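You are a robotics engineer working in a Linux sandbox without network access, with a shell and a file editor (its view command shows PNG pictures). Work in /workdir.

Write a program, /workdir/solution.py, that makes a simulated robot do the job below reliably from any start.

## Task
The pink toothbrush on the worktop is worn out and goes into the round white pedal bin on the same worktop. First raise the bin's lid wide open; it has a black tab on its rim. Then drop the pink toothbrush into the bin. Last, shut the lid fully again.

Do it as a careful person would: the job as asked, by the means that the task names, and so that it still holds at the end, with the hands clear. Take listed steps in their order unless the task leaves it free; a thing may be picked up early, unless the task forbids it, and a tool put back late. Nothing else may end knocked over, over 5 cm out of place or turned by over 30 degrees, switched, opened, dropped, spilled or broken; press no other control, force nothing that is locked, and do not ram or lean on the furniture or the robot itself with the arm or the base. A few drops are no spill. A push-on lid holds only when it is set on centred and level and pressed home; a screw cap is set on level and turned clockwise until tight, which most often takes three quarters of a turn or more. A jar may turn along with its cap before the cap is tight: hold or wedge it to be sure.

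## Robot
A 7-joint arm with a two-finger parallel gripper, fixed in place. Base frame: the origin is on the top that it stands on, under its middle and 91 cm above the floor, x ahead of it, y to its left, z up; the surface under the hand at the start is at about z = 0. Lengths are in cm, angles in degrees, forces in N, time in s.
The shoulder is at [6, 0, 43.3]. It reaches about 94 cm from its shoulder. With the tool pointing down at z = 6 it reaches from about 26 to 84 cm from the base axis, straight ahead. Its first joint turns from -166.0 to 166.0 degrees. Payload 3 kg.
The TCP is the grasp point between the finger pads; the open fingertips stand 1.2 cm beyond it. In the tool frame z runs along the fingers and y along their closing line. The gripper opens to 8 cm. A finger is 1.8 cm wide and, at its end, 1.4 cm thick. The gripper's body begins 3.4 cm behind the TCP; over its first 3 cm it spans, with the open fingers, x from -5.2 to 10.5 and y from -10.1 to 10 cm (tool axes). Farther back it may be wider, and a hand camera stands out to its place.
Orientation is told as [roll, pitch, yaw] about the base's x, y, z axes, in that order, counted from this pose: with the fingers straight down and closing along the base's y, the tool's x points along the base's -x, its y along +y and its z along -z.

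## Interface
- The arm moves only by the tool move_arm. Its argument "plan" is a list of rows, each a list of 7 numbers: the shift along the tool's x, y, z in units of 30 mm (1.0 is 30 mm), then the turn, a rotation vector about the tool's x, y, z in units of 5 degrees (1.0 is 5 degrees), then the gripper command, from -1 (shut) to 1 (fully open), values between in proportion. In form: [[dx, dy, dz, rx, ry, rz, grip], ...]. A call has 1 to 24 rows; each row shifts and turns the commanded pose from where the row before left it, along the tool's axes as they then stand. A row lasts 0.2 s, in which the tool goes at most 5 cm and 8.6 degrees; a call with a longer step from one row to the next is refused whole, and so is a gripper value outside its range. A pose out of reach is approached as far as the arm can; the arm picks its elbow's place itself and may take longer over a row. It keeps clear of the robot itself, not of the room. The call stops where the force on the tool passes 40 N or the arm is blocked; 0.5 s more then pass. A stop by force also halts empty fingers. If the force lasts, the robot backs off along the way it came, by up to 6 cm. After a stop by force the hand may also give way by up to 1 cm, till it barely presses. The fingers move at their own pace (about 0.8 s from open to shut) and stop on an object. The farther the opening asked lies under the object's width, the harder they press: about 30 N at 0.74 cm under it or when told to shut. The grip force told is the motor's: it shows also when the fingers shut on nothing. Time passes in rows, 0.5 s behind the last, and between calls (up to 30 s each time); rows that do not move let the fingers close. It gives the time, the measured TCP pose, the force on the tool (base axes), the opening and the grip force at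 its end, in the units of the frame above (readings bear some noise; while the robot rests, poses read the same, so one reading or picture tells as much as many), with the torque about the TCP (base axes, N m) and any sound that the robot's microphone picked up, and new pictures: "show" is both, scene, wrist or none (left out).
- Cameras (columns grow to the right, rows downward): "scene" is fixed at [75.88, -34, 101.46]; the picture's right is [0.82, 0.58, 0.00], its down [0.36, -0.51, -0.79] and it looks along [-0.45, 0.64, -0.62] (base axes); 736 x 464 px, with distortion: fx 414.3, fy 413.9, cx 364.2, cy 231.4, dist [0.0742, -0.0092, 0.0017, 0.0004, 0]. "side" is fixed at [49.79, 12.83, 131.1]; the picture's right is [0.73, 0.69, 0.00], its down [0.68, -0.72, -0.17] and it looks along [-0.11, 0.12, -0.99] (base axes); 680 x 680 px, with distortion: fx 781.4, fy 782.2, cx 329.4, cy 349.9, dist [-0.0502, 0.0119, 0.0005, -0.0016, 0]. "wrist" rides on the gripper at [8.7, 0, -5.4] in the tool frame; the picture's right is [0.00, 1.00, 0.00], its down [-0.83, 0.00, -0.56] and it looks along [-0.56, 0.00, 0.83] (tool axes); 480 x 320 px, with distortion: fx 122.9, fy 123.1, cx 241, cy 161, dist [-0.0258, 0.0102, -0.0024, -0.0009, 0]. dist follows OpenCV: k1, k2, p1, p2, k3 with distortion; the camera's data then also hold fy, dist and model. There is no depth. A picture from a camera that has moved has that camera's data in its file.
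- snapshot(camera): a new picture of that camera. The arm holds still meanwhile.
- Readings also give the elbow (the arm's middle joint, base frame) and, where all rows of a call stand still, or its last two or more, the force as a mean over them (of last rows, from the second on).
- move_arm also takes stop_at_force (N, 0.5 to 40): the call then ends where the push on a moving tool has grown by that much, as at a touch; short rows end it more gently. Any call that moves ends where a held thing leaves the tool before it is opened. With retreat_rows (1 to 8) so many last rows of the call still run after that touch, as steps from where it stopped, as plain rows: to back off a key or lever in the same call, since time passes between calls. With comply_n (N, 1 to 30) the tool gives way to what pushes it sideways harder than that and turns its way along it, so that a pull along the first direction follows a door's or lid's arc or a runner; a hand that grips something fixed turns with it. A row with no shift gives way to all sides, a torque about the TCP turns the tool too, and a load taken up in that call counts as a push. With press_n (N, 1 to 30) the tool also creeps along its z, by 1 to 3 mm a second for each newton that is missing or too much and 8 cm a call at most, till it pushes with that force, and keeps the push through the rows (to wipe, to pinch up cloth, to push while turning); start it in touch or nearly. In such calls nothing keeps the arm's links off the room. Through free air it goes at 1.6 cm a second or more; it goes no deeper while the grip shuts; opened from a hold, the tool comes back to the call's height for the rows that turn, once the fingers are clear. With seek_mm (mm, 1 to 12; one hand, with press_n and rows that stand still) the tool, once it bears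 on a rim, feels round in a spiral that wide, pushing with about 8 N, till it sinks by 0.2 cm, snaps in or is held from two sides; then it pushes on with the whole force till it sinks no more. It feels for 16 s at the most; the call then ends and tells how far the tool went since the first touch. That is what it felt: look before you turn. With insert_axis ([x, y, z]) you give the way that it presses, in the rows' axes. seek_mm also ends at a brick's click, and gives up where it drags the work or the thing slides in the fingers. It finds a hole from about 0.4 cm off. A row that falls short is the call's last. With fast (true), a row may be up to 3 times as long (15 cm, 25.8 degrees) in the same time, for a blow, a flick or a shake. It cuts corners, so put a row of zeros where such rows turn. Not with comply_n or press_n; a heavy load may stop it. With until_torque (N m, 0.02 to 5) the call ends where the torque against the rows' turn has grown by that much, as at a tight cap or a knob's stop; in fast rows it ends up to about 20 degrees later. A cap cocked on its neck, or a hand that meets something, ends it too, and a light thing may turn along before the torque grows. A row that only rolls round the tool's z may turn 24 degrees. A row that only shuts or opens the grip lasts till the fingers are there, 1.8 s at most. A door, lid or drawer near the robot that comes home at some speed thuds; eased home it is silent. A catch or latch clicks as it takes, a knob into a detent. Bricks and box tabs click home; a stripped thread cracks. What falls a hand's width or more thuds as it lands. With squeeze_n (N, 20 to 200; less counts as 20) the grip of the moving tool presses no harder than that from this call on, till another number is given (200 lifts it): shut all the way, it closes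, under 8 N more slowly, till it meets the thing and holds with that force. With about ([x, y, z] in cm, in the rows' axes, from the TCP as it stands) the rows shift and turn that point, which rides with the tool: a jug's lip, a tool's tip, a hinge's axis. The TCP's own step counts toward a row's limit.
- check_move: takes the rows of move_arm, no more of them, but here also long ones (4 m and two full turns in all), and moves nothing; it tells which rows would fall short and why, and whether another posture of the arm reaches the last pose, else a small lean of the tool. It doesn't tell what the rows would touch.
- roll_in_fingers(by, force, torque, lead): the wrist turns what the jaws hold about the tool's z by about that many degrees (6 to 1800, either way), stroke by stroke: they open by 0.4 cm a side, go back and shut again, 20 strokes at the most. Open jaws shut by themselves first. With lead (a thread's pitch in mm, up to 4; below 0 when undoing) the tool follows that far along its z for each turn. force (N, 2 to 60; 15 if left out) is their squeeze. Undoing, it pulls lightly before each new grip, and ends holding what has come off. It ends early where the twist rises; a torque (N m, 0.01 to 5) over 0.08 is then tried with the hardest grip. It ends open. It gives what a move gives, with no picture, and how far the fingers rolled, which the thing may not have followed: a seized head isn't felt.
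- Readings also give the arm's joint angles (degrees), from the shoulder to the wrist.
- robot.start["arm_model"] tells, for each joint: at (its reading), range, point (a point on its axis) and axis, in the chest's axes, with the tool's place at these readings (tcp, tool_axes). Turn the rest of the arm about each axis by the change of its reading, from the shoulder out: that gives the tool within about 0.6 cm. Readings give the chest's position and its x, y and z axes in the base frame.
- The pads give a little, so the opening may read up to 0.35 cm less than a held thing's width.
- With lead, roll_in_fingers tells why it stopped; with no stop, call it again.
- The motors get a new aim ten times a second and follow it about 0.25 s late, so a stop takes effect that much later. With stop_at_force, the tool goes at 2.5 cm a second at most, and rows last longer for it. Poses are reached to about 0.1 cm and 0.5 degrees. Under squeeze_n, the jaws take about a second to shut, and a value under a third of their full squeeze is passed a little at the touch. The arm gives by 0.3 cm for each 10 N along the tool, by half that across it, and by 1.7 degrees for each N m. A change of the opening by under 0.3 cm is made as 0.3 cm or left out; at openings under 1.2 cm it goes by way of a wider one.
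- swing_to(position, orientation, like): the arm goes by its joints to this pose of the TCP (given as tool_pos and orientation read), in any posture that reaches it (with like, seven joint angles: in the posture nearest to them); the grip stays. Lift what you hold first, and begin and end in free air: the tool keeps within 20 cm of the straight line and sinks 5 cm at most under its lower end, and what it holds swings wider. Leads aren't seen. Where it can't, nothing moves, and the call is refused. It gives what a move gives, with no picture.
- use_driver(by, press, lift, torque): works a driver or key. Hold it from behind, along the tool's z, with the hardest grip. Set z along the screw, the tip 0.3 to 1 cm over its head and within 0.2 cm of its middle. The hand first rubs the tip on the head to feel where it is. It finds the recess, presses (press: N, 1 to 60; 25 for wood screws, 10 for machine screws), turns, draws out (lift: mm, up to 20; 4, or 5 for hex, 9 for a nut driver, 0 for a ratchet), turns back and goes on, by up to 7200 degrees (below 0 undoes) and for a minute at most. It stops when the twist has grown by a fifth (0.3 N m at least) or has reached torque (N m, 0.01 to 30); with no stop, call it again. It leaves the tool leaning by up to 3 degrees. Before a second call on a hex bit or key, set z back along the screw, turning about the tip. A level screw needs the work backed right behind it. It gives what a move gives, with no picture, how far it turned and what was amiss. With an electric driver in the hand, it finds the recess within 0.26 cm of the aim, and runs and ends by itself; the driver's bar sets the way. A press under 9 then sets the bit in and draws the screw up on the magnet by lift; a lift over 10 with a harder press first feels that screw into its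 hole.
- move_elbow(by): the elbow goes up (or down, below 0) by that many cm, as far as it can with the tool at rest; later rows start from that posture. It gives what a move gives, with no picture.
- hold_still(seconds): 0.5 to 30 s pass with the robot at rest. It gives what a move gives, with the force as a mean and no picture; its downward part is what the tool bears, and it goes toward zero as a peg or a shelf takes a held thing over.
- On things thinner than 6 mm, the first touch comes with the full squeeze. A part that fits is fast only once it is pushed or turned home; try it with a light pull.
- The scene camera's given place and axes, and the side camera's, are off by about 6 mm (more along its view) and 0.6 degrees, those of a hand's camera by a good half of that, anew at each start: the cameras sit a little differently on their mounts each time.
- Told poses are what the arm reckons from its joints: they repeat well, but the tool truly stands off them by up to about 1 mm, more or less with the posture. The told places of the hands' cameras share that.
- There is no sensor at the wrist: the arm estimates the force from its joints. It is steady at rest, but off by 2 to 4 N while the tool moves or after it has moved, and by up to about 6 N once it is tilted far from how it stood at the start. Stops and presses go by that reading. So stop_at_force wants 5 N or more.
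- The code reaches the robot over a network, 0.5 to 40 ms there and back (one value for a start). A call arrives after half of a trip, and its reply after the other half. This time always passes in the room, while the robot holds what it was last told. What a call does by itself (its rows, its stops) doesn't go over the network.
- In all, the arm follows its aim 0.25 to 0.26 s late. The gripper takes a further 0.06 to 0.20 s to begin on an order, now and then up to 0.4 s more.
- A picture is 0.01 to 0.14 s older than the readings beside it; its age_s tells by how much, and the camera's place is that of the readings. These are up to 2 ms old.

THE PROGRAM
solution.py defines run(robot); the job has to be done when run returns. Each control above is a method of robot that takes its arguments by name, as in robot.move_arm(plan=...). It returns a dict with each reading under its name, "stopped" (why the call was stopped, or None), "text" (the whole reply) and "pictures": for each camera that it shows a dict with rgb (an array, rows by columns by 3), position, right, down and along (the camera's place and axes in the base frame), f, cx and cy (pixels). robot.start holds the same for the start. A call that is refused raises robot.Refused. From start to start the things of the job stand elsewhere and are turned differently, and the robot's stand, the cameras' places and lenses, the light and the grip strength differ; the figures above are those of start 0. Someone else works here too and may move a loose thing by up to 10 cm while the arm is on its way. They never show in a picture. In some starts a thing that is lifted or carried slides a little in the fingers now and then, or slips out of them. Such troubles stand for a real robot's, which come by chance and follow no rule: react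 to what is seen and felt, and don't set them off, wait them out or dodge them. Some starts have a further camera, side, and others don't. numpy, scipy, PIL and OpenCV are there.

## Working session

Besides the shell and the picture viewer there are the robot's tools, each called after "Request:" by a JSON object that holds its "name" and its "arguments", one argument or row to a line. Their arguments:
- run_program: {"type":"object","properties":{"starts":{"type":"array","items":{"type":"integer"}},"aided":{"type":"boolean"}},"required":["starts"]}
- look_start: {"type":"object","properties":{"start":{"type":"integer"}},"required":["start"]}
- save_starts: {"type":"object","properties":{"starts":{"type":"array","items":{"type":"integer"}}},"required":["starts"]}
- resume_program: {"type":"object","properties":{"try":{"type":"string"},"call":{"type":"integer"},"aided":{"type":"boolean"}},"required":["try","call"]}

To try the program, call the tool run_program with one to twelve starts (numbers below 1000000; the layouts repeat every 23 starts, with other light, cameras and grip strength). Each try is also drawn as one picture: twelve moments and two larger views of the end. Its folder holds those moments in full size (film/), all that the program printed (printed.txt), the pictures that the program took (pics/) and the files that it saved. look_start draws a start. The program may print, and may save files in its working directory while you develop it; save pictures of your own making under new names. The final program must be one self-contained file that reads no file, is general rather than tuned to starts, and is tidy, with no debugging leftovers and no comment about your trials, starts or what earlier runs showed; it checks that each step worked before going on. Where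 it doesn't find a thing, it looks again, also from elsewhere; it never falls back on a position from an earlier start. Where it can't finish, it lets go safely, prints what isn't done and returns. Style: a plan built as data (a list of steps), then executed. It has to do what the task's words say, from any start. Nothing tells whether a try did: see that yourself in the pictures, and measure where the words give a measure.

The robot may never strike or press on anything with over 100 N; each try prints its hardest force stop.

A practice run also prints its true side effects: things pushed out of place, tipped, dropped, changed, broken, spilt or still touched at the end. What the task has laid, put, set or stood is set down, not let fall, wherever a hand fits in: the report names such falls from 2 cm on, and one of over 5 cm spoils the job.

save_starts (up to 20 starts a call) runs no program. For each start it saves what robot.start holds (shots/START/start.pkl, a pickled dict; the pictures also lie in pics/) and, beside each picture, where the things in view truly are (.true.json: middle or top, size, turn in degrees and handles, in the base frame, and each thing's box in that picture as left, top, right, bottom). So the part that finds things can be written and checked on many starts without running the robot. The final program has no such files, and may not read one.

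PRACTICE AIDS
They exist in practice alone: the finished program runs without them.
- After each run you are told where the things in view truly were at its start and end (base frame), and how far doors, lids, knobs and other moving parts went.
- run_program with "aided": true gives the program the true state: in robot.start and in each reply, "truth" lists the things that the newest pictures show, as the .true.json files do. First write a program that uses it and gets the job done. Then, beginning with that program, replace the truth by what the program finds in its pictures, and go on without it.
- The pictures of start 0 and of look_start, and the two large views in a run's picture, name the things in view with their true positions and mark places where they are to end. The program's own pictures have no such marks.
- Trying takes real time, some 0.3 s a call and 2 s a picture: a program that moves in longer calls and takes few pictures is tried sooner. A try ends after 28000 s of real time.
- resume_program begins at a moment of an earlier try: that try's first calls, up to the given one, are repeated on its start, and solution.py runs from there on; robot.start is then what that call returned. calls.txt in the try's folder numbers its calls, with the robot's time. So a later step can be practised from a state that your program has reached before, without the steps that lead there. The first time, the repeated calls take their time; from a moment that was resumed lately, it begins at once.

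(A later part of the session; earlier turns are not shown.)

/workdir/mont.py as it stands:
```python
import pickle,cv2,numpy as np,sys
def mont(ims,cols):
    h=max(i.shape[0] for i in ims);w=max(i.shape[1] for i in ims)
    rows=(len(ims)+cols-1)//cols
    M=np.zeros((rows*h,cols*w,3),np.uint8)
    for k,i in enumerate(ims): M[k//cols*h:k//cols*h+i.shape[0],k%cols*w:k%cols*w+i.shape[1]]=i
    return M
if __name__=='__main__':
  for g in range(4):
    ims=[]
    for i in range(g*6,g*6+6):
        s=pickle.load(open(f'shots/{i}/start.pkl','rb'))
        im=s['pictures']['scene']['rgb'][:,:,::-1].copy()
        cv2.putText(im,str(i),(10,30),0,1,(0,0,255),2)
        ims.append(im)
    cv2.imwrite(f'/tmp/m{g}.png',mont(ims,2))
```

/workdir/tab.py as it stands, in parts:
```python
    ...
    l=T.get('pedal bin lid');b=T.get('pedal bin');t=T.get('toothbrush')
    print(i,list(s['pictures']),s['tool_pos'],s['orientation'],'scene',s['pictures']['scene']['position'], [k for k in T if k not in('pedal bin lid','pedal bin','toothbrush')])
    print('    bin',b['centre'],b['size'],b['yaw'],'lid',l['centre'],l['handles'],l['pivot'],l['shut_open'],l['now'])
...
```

View /tmp/m0.png

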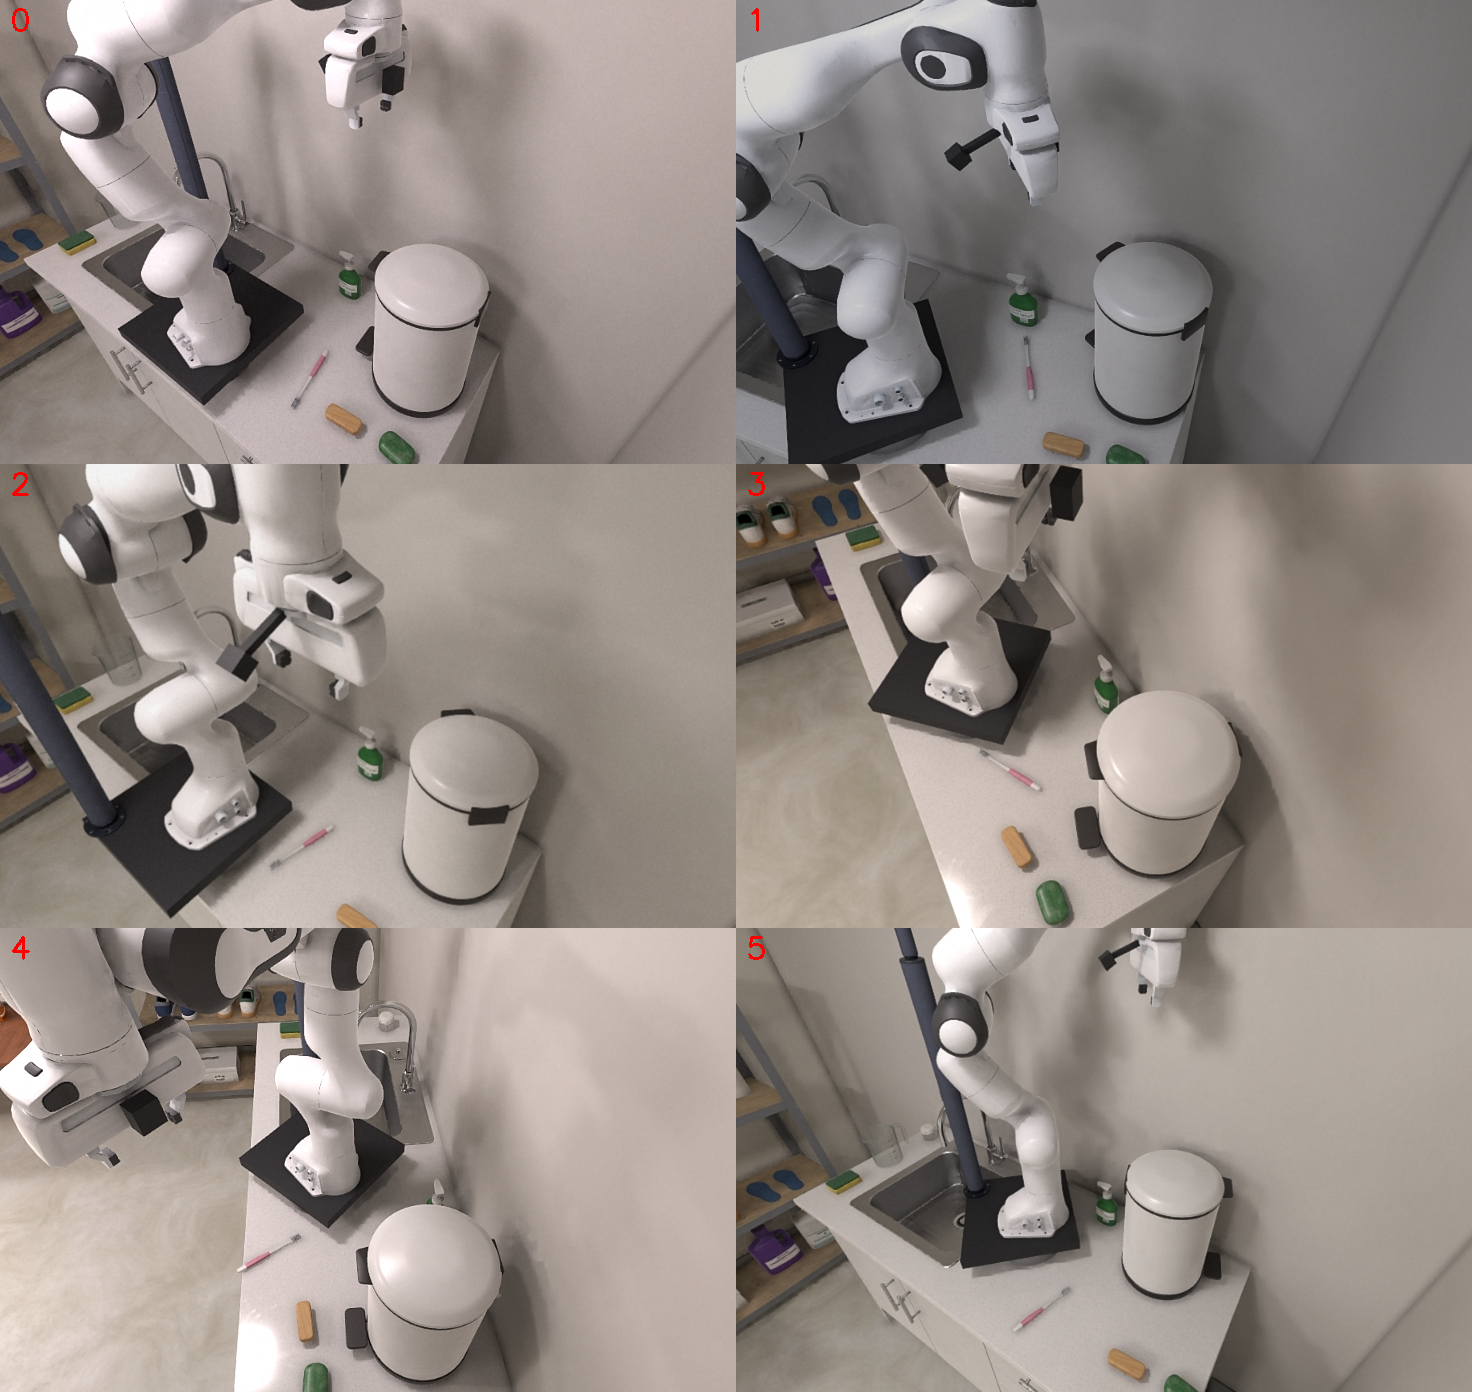

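View /tmp/m1.png

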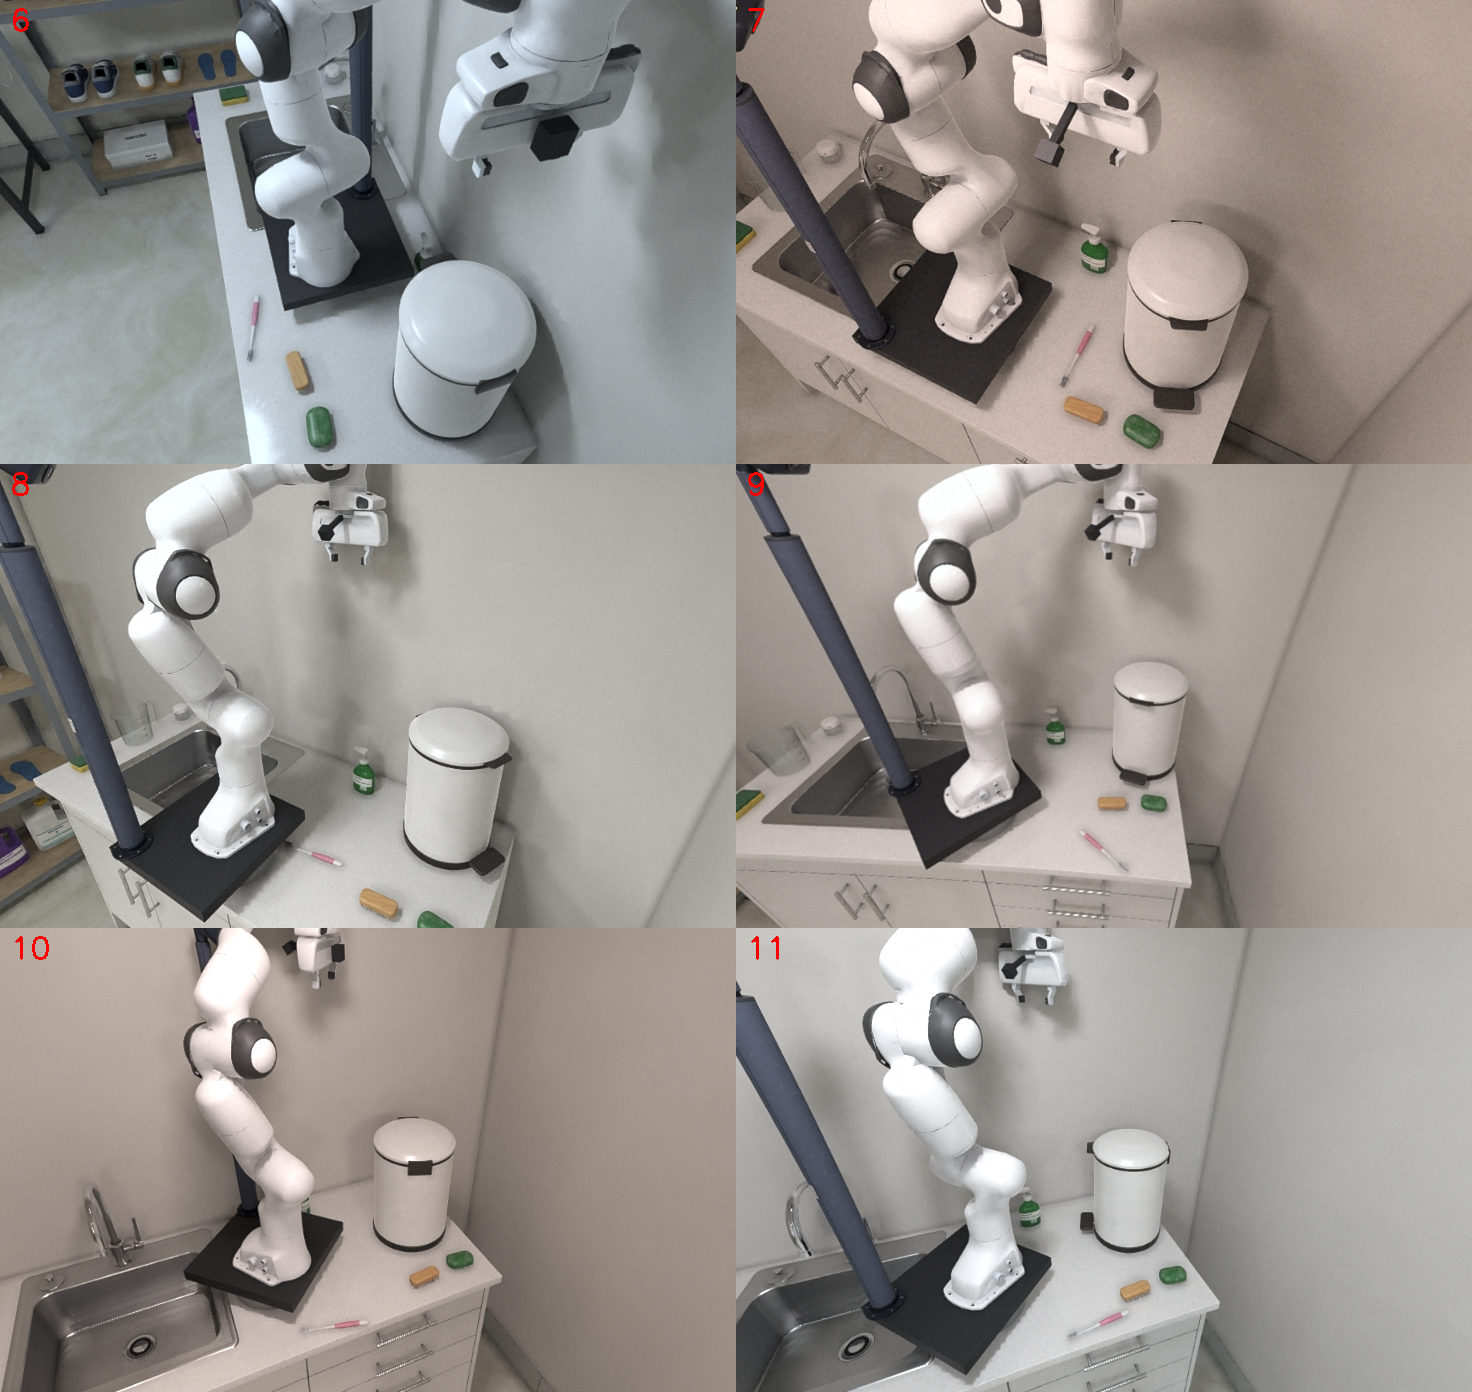

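View /tmp/m2.png

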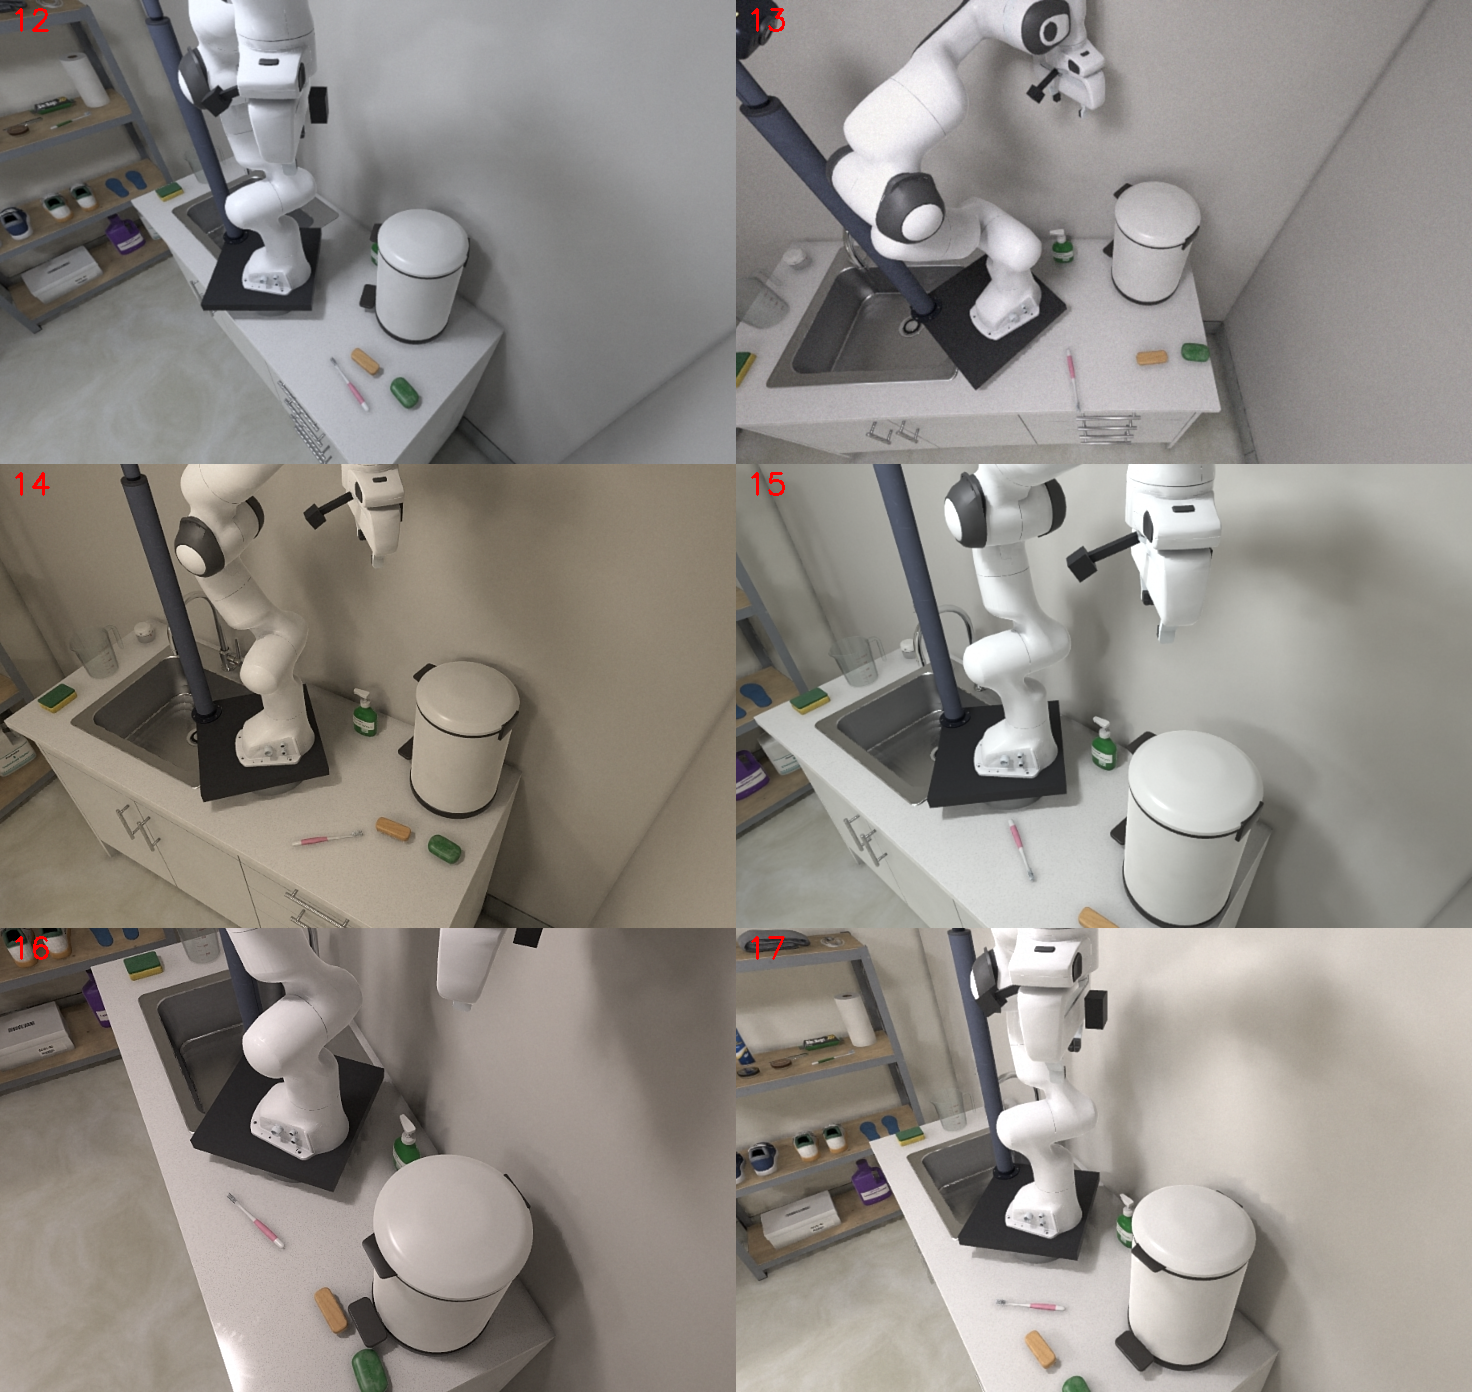

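View /tmp/m3.png

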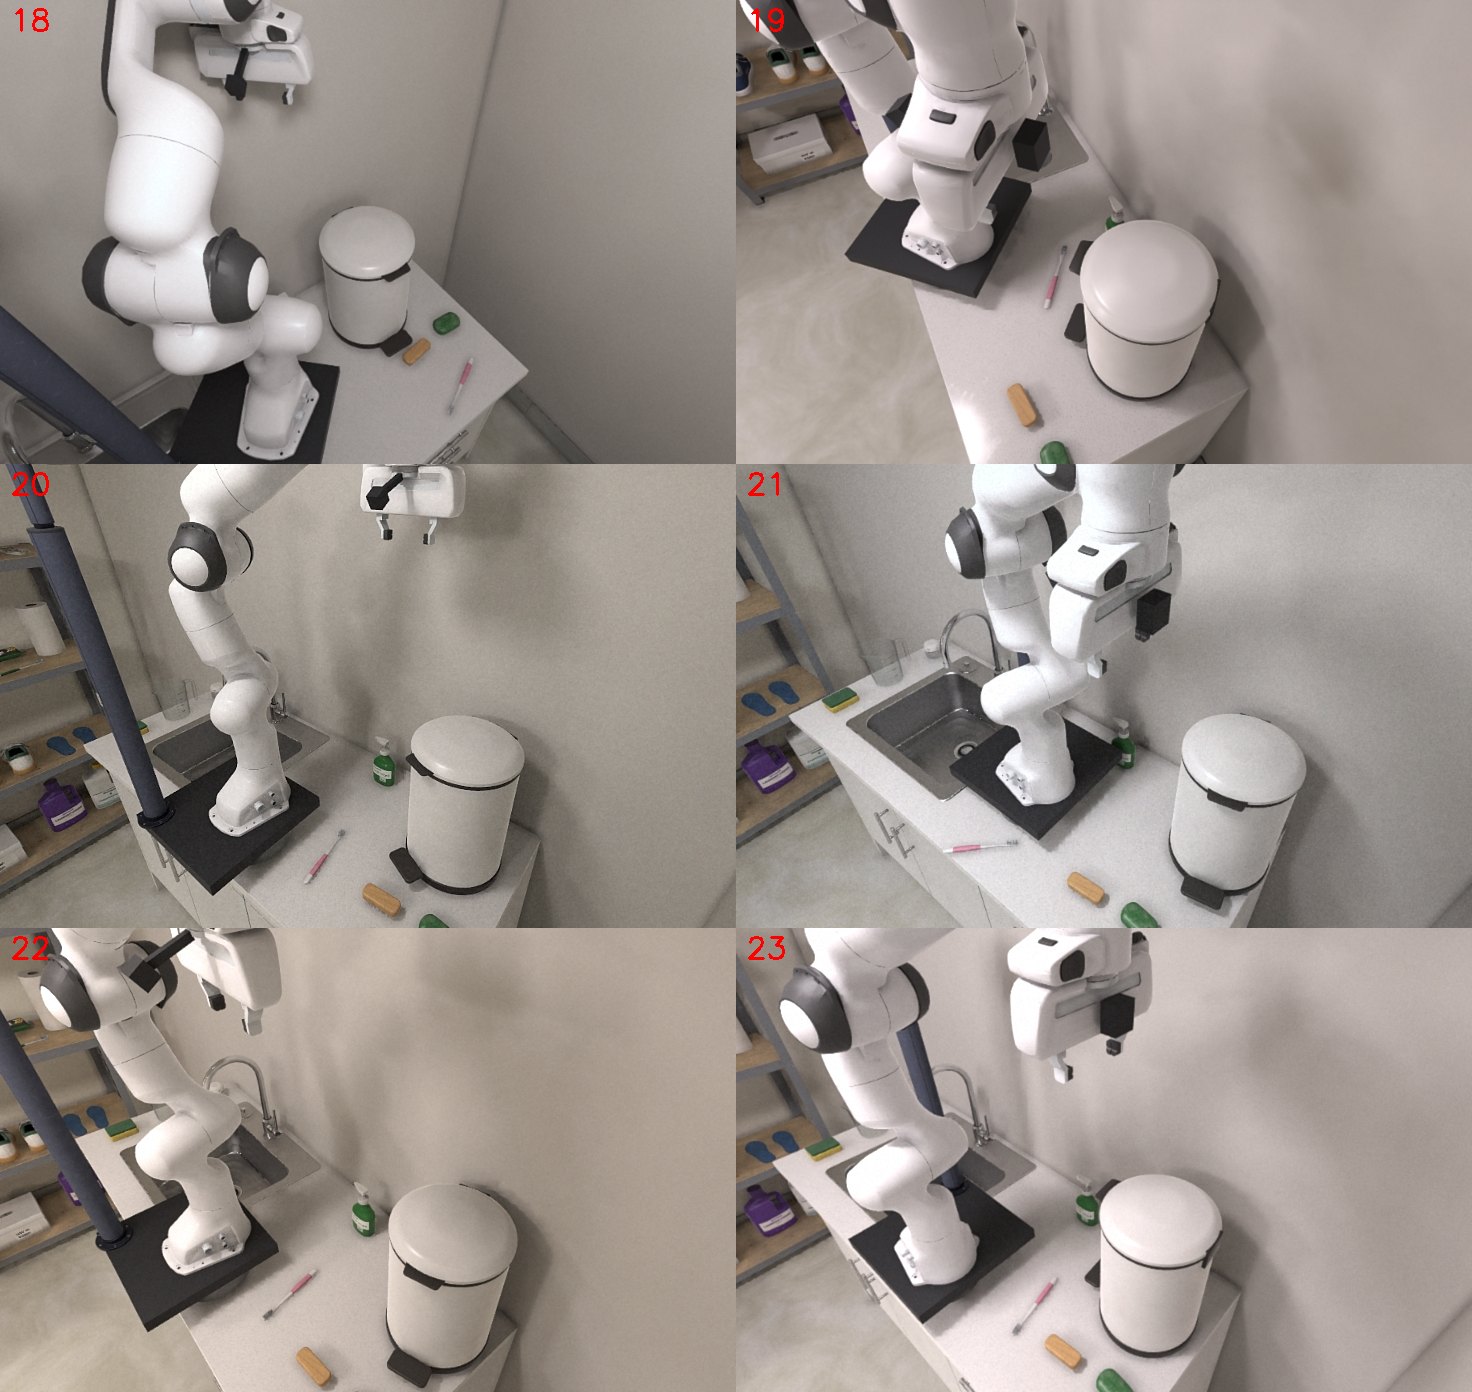

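```bash
cd /workdir; cat > m2.py <<'E'
from mont import *
for g in range(2):
    ims=[]
    for i in range(g*12,g*12+12):
        s=pickle.load(open(f'shots/{i}/start.pkl','rb'))
        im=s['pictures']['side']['rgb'][:,:,::-1].copy()
        print(i,im.shape,s['pictures']['side']['position'],s['pictures']['side']['along'],s['pictures']['side']['f'],s['pictures']['scene']['rgb'].shape,s['pictures']['scene']['f'],s['pictures']['wrist']['rgb'].shape,s['pictures']['wrist']['f'])
        im=cv2.resize(im,None,fx=.66,fy=.66,interpolation=cv2.INTER_AREA)
        cv2.putText(im,str(i),(10,30),0,1,(0,0,255),2)
        ims.append(im)
    cv2.imwrite(f'/tmp/s{g}.png',mont(ims,4))
ims=[]
for i in range(12):
    s=pickle.load(open(f'shots/{i}/start.pkl','rb'))
    im=s['pictures']['wrist']['rgb'][:,:,::-1].copy()
    cv2.putText(im,str(i),(10,30),0,1,(0,0,255),2)
    ims.append(im)
cv2.imwrite(f'/tmp/w0.png',mont(ims,3))
E
python3 m2.py
```

```text
0 (680, 680, 3) [ 49.79  12.83 131.1 ] [-0.1148  0.1214 -0.9859] 781.4 (464, 736, 3) 414.3 (320, 480, 3) 122.9
1 (680, 680, 3) [ 37.3   -6.73 133.93] [ 0.1291 -0.0894 -0.9876] 817.9 (464, 736, 3) 609.6 (320, 480, 3) 122.9
2 (680, 680, 3) [ 24.76 -26.36 136.34] [ 0.037  -0.1461 -0.9886] 861.3 (464, 736, 3) 480.6 (320, 480, 3) 122.9
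3 (680, 680, 3) [ 22.06  12.57 132.75] [ 0.2365 -0.3597 -0.9026] 873.0 (464, 736, 3) 527.0 (320, 480, 3) 122.9
4 (680, 680, 3) [ 30.87  -4.75 135.77] [ 0.0388 -0.1296 -0.9908] 857.6 (464, 736, 3) 474.4 (320, 480, 3) 122.9
5 (680, 680, 3) [-16.44 -25.76 129.11] [ 0.4126  0.0797 -0.9074] 554.4 (464, 736, 3) 381.3 (320, 480, 3) 122.9
6 (680, 680, 3) [ 11.14 -33.73 132.04] [ 0.1329  0.3733 -0.9181] 567.7 (464, 736, 3) 503.3 (320, 480, 3) 122.9
7 (680, 680, 3) [ 20.   -36.78 131.9 ] [-0.1008  0.     -0.9949] 877.9 (464, 736, 3) 609.6 (320, 480, 3) 122.9
8 (680, 680, 3) [  6.01 -55.75 134.5 ] [ 0.2952  0.2382 -0.9253] 752.7 (464, 736, 3) 393.2 (320, 480, 3) 122.9
9 (680, 680, 3) [ 46.71 -46.2  134.09] [-0.0841  0.3316 -0.9397] 705.6 (464, 736, 3) 329.9 (320, 480, 3) 122.9
10 (680, 680, 3) [ 45.76   6.56 135.72] [-0.3343  0.1581 -0.9291] 634.7 (464, 736, 3) 484.8 (320, 480, 3) 122.9
11 (680, 680, 3) [ 49.72 -30.81 135.3 ] [-0.1946  0.121  -0.9734] 854.1 (464, 736, 3) 334.6 (320, 480, 3) 122.9
12 (680, 680, 3) [ 47.23  -1.51 135.66] [-0.2205 -0.122  -0.9677] 729.8 (464, 736, 3) 373.3 (320, 480, 3) 122.9
13 (680, 680, 3) [ 32.22 -22.45 138.61] [-0.0346  0.04   -0.9986] 827.5 (464, 736, 3) 371.0 (320, 480, 3) 122.9
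14 (680, 680, 3) [ 54.96 -26.7  132.64] [-0.2613  0.0976 -0.9603] 877.9 (464, 736, 3) 560.1 (320, 480, 3) 122.9
15 (680, 680, 3) [ 51.04 -37.91 128.38] [-0.3208  0.1128 -0.9404] 877.9 (464, 736, 3) 459.5 (320, 480, 3) 122.9
16 (680, 680, 3) [-10.3  -30.01 130.9 ] [ 0.347   0.1025 -0.9322] 664.1 (464, 736, 3) 577.3 (320, 480, 3) 122.9
17 (680, 680, 3) [ 52.99 -31.77 128.23] [-0.2998  0.1714 -0.9385] 822.2 (464, 736, 3) 427.6 (320, 480, 3) 122.9
18 (680, 680, 3) [ 49.54 -26.8  136.33] [-0.3006  0.0899 -0.9495] 877.9 (464, 736, 3) 421.5 (320, 480, 3) 122.9
19 (680, 680, 3) [ 30.41   9.96 133.46] [ 0.1099 -0.2363 -0.9654] 877.9 (464, 736, 3) 503.9 (320, 480, 3) 122.9
20 (680, 680, 3) [-11.05 -36.94 128.8 ] [ 0.4001 -0.0303 -0.916 ] 707.3 (464, 736, 3) 396.3 (320, 480, 3) 122.9
21 (680, 680, 3) [ 40.77  19.22 138.03] [-0.0413 -0.1374 -0.9897] 877.9 (464, 736, 3) 466.6 (320, 480, 3) 122.9
22 (680, 680, 3) [ 20.76  -8.29 131.89] [ 0.0555 -0.3803 -0.9232] 699.6 (464, 736, 3) 459.5 (320, 480, 3) 122.9
23 (680, 680, 3) [  7.32  22.92 128.58] [ 0.429   0.0064 -0.9033] 732.8 (464, 736, 3) 432.7 (320, 480, 3) 122.9
```

View /tmp/s0.png

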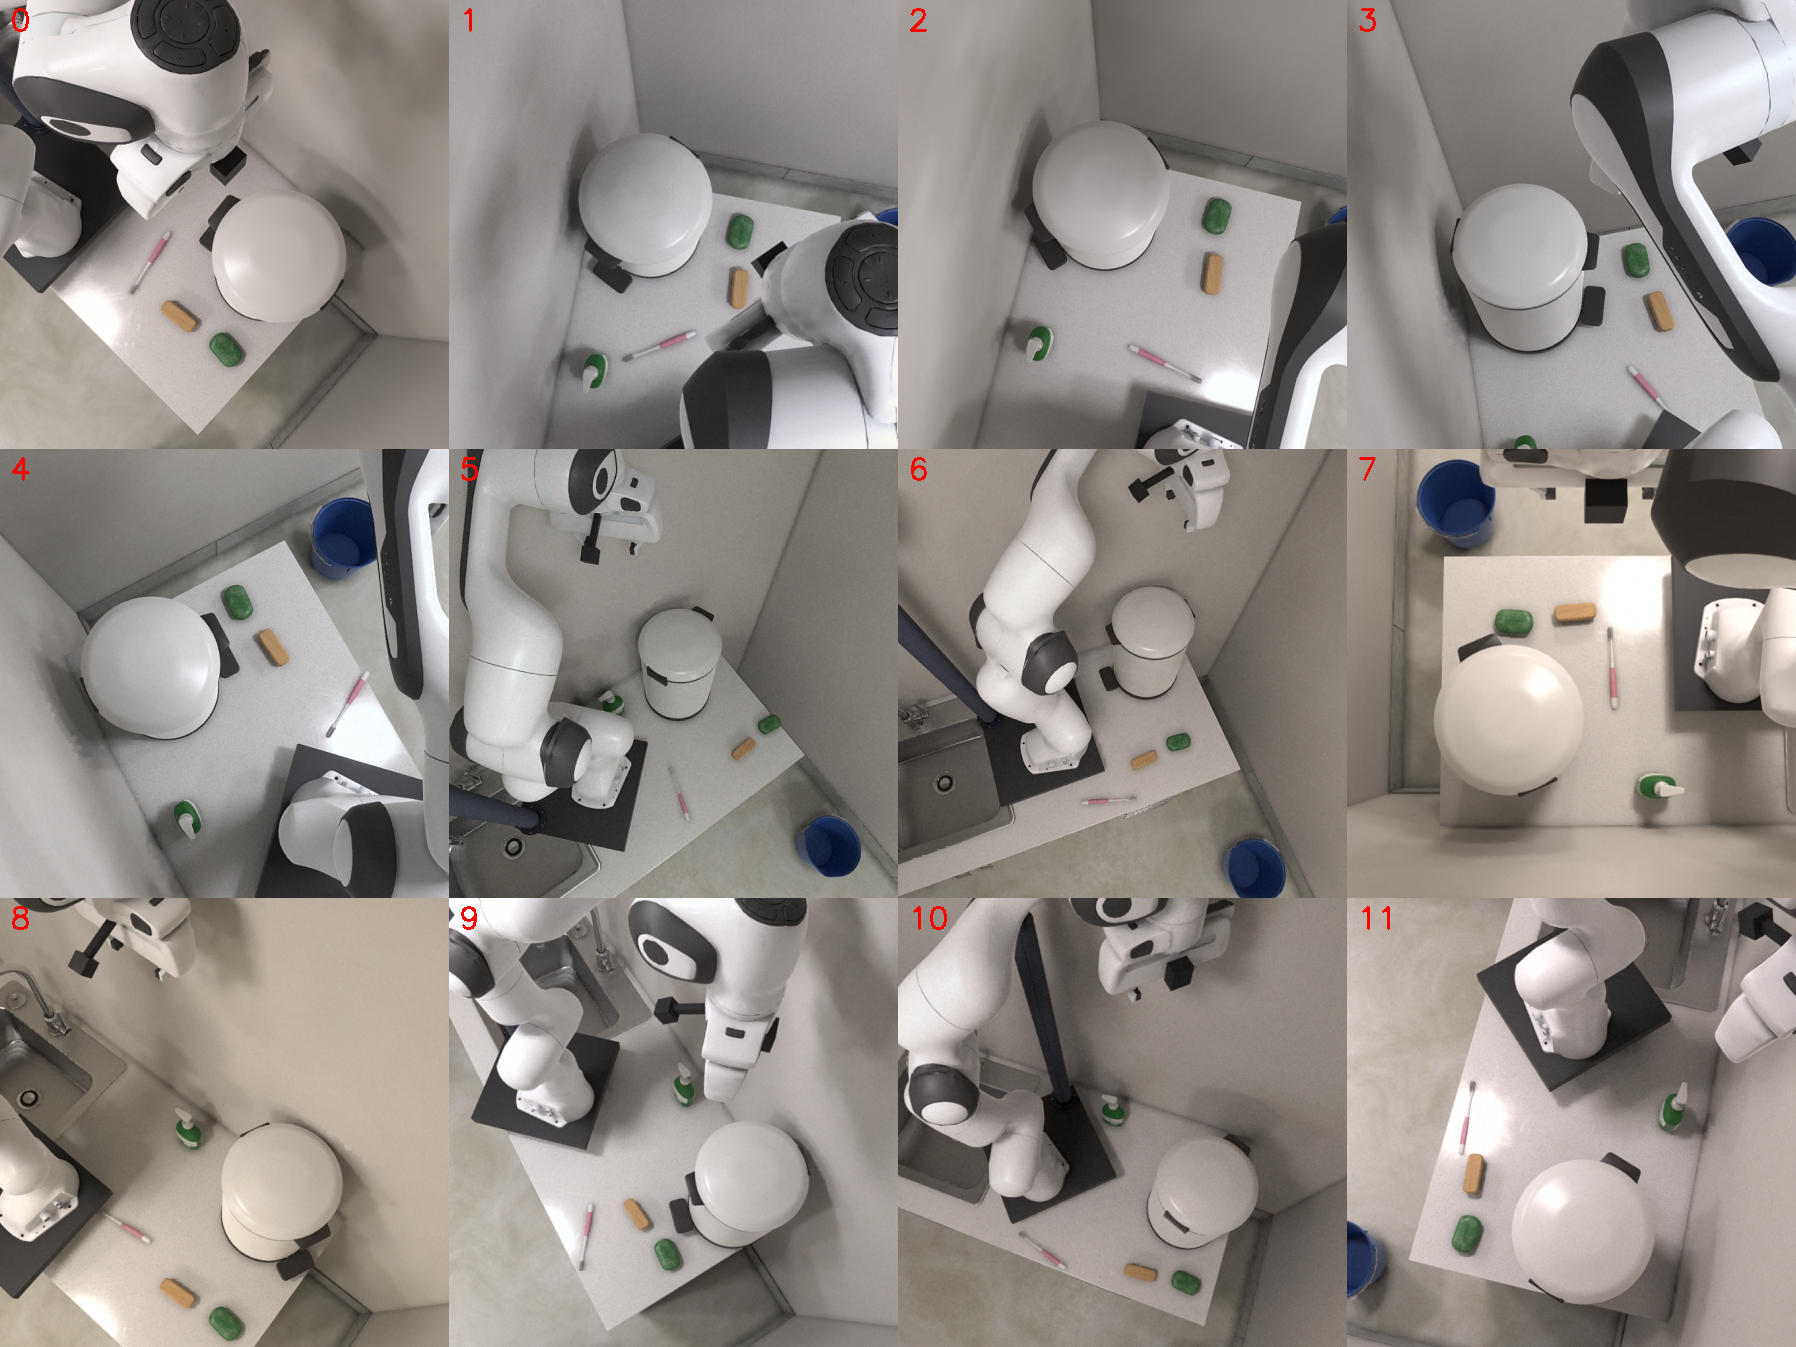

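View /tmp/s1.png

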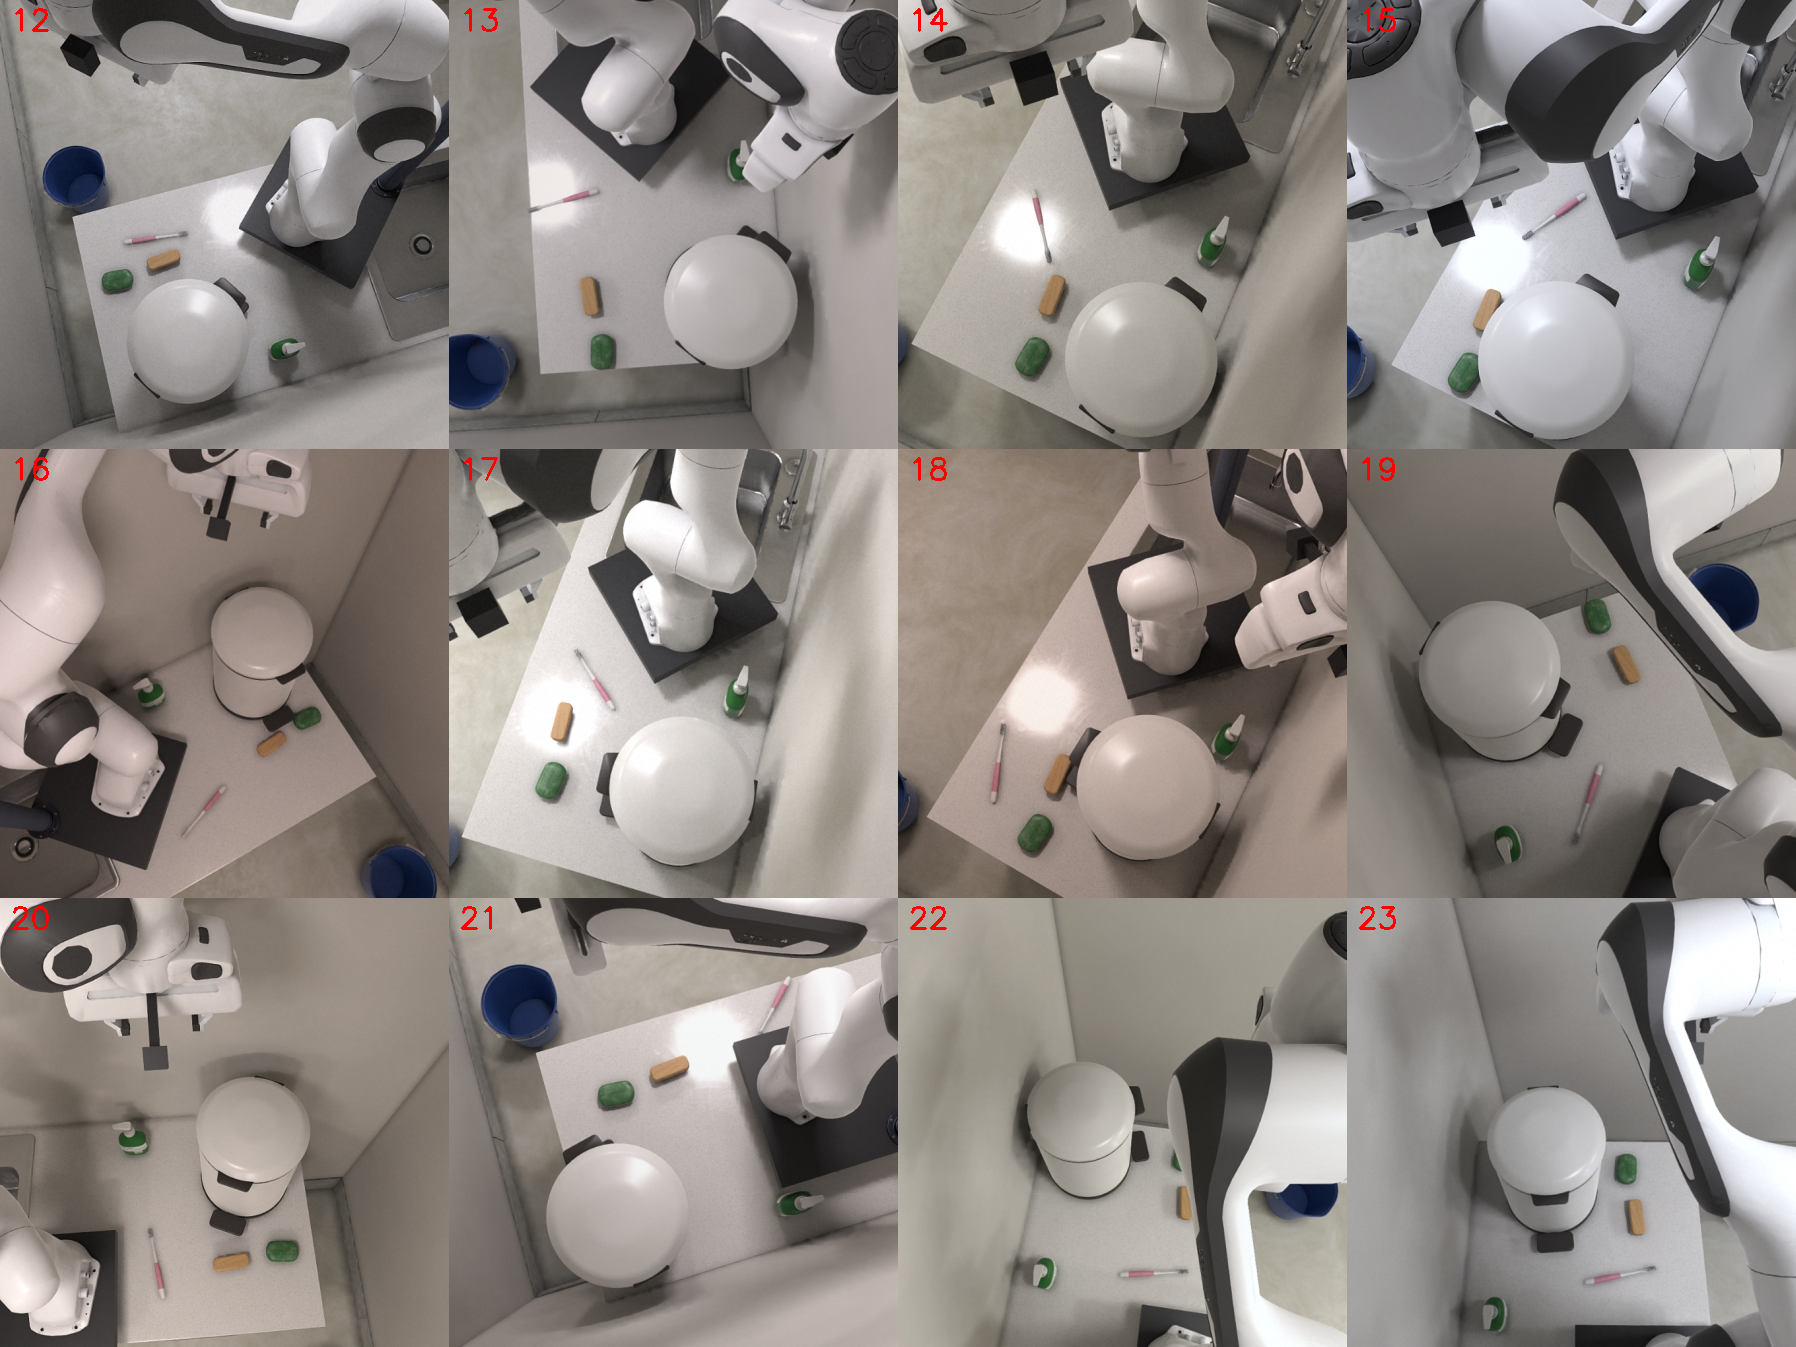

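View /tmp/w0.png

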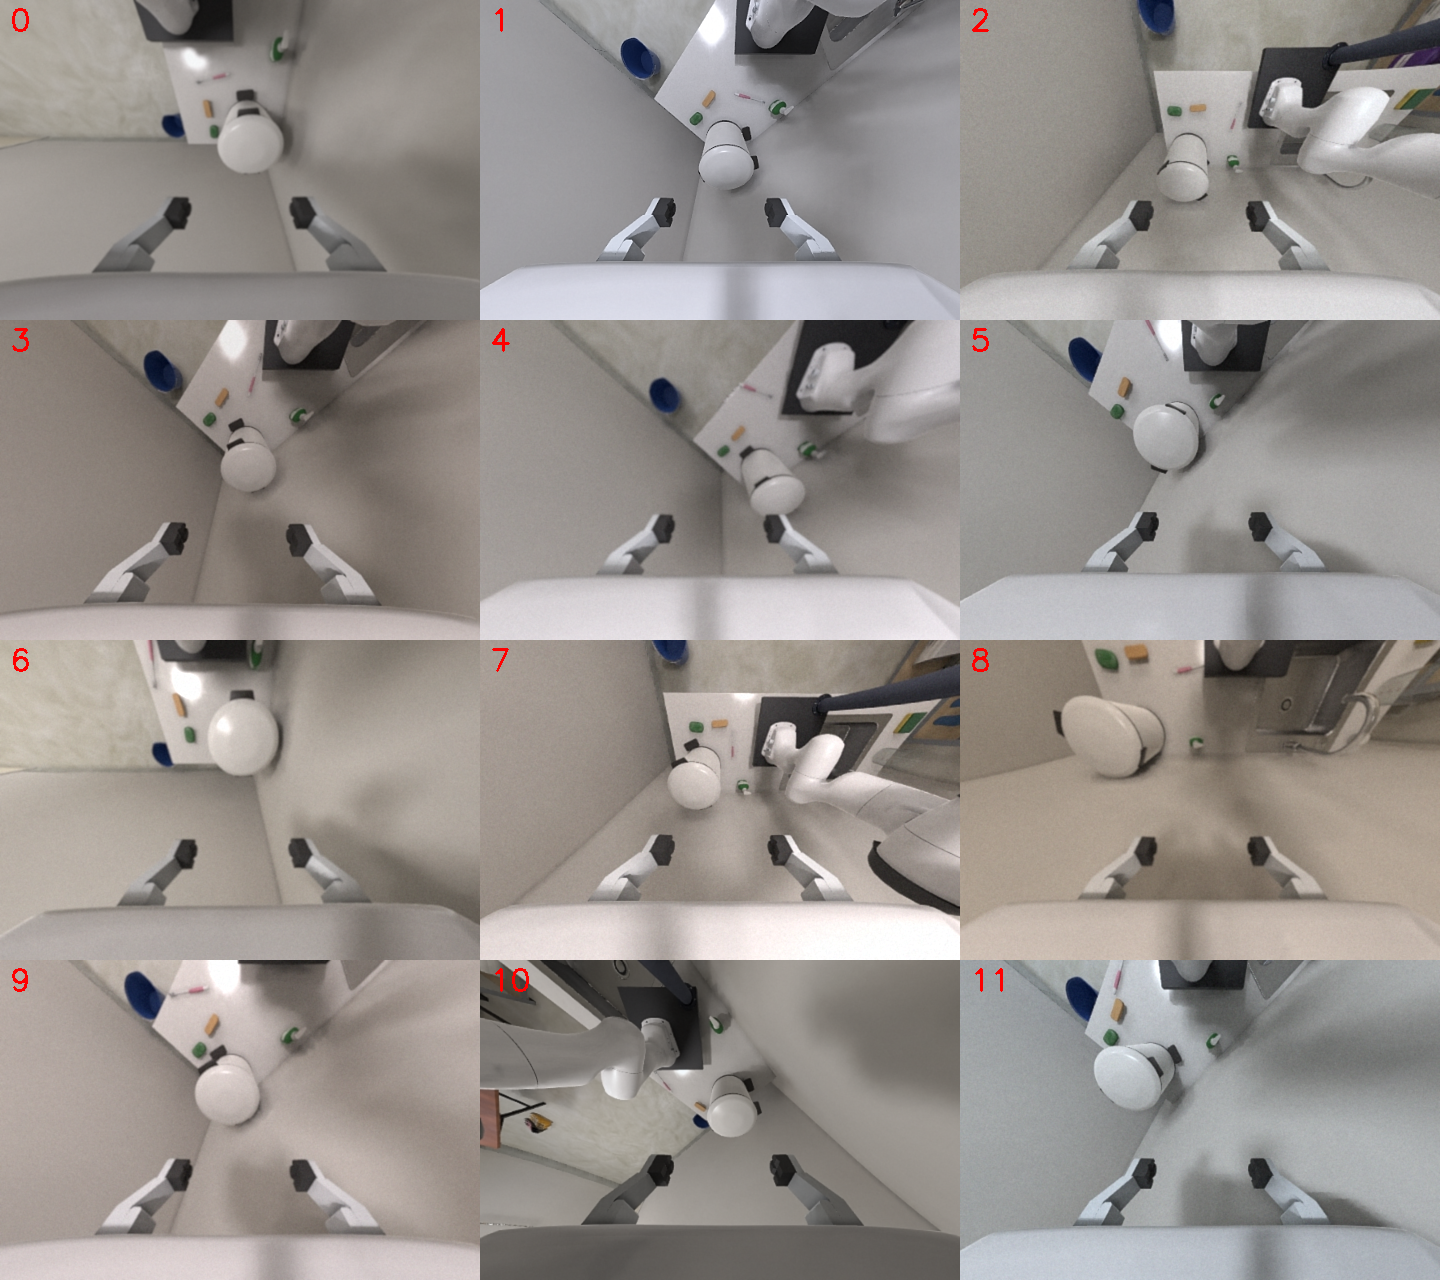

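```bash
cd /workdir; cat > lib.py <<'E'
import pickle,json,glob,numpy as np,cv2
from mont import mont
def load(i):
    s=pickle.load(open(f'/workdir/shots/{i}/start.pkl','rb'))
    T={}
    for f in glob.glob(f'/workdir/shots/{i}/pics/*.true.json'):
        for t in json.load(open(f))['things']: T[t['name']]=t
    return s,T
def proj(c,P):
    P=np.atleast_2d(np.asarray(P,float))-np.asarray(c['position'])
    z=P@np.asarray(c['along']);x=P@np.asarray(c['right'])/z;y=P@np.asarray(c['down'])/z
    k1,k2,p1,p2,k3=c['dist'];r=x*x+y*y;g=1+r*(k1+r*(k2+r*k3))
    return np.c_[c['f']*(x*g+2*p1*x*y+p2*(r+2*x*x))+c['cx'],c['fy']*(y*g+p1*(r+2*y*y)+2*p2*x*y)+c['cy']]
def ray(c,uv):
    uv=np.atleast_2d(np.asarray(uv,float))
    K=np.array([[c['f'],0,c['cx']],[0,c['fy'],c['cy']],[0,0,1]])
    n=cv2.undistortPointsIter(uv.reshape(-1,1,2),K,np.asarray(c['dist'],float),None,None,(3,50,1e-6)).reshape(-1,2)
    return n[:,:1]*np.asarray(c['right'])+n[:,1:]*np.asarray(c['down'])+np.asarray(c['along'])
def onz(c,uv,z):
    d=ray(c,uv);p=np.asarray(c['position'])
    return p+d*((z-p[2])/d[:,2:])
def ortho(c,z,x0,x1,y0,y1,res,R=np.eye(2),o=(0,0)):
    xs=np.arange(x0,x1,res);ys=np.arange(y1,y0,-res)
    X,Y=np.meshgrid(xs,ys)
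    P=np.c_[np.c_[X.ravel(),Y.ravel()]@R.T+o,np.full(X.size,z)]
    uv=proj(c,P).astype(np.float32).reshape(*X.shape,2)
    return cv2.remap(np.ascontiguousarray(c['rgb'][:,:,::-1]),uv[...,0],uv[...,1],cv2.INTER_CUBIC)
E
cat > m3.py <<'E'
from lib import *
ims=[]
for i,cn in [(0,'side'),(3,'side'),(7,'side'),(15,'side'),(17,'side'),(14,'side'),(16,'scene'),(7,'scene'),(8,'scene'),(22,'scene'),(21,'scene'),(2,'scene')]:
    s,T=load(i);c=s['pictures'][cn]
    l=T['pedal bin lid'];b=np.array(T['pedal bin']['centre'][:2]);u=np.array(l['handles'][0][:2])-b;u/=np.linalg.norm(u)
    R=np.array([[u[0],-u[1]],[u[1],u[0]]])
    im=ortho(c,35.3,-20,20,-20,20,0.1,R,b)
    for r in (125,): cv2.circle(im,(200,200),r,(0,0,255),1)
    for k in range(0,400,10): cv2.line(im,(k,0),(k,5+5*(k%50==0)),(0,255,0),1);cv2.line(im,(399,k),(394-5*(k%50==0),k),(0,255,0),1)
    ims.append(im)
cv2.imwrite('/tmp/a.png',mont(ims,4))
E
python3 m3.py
```

```text
(no output)
```

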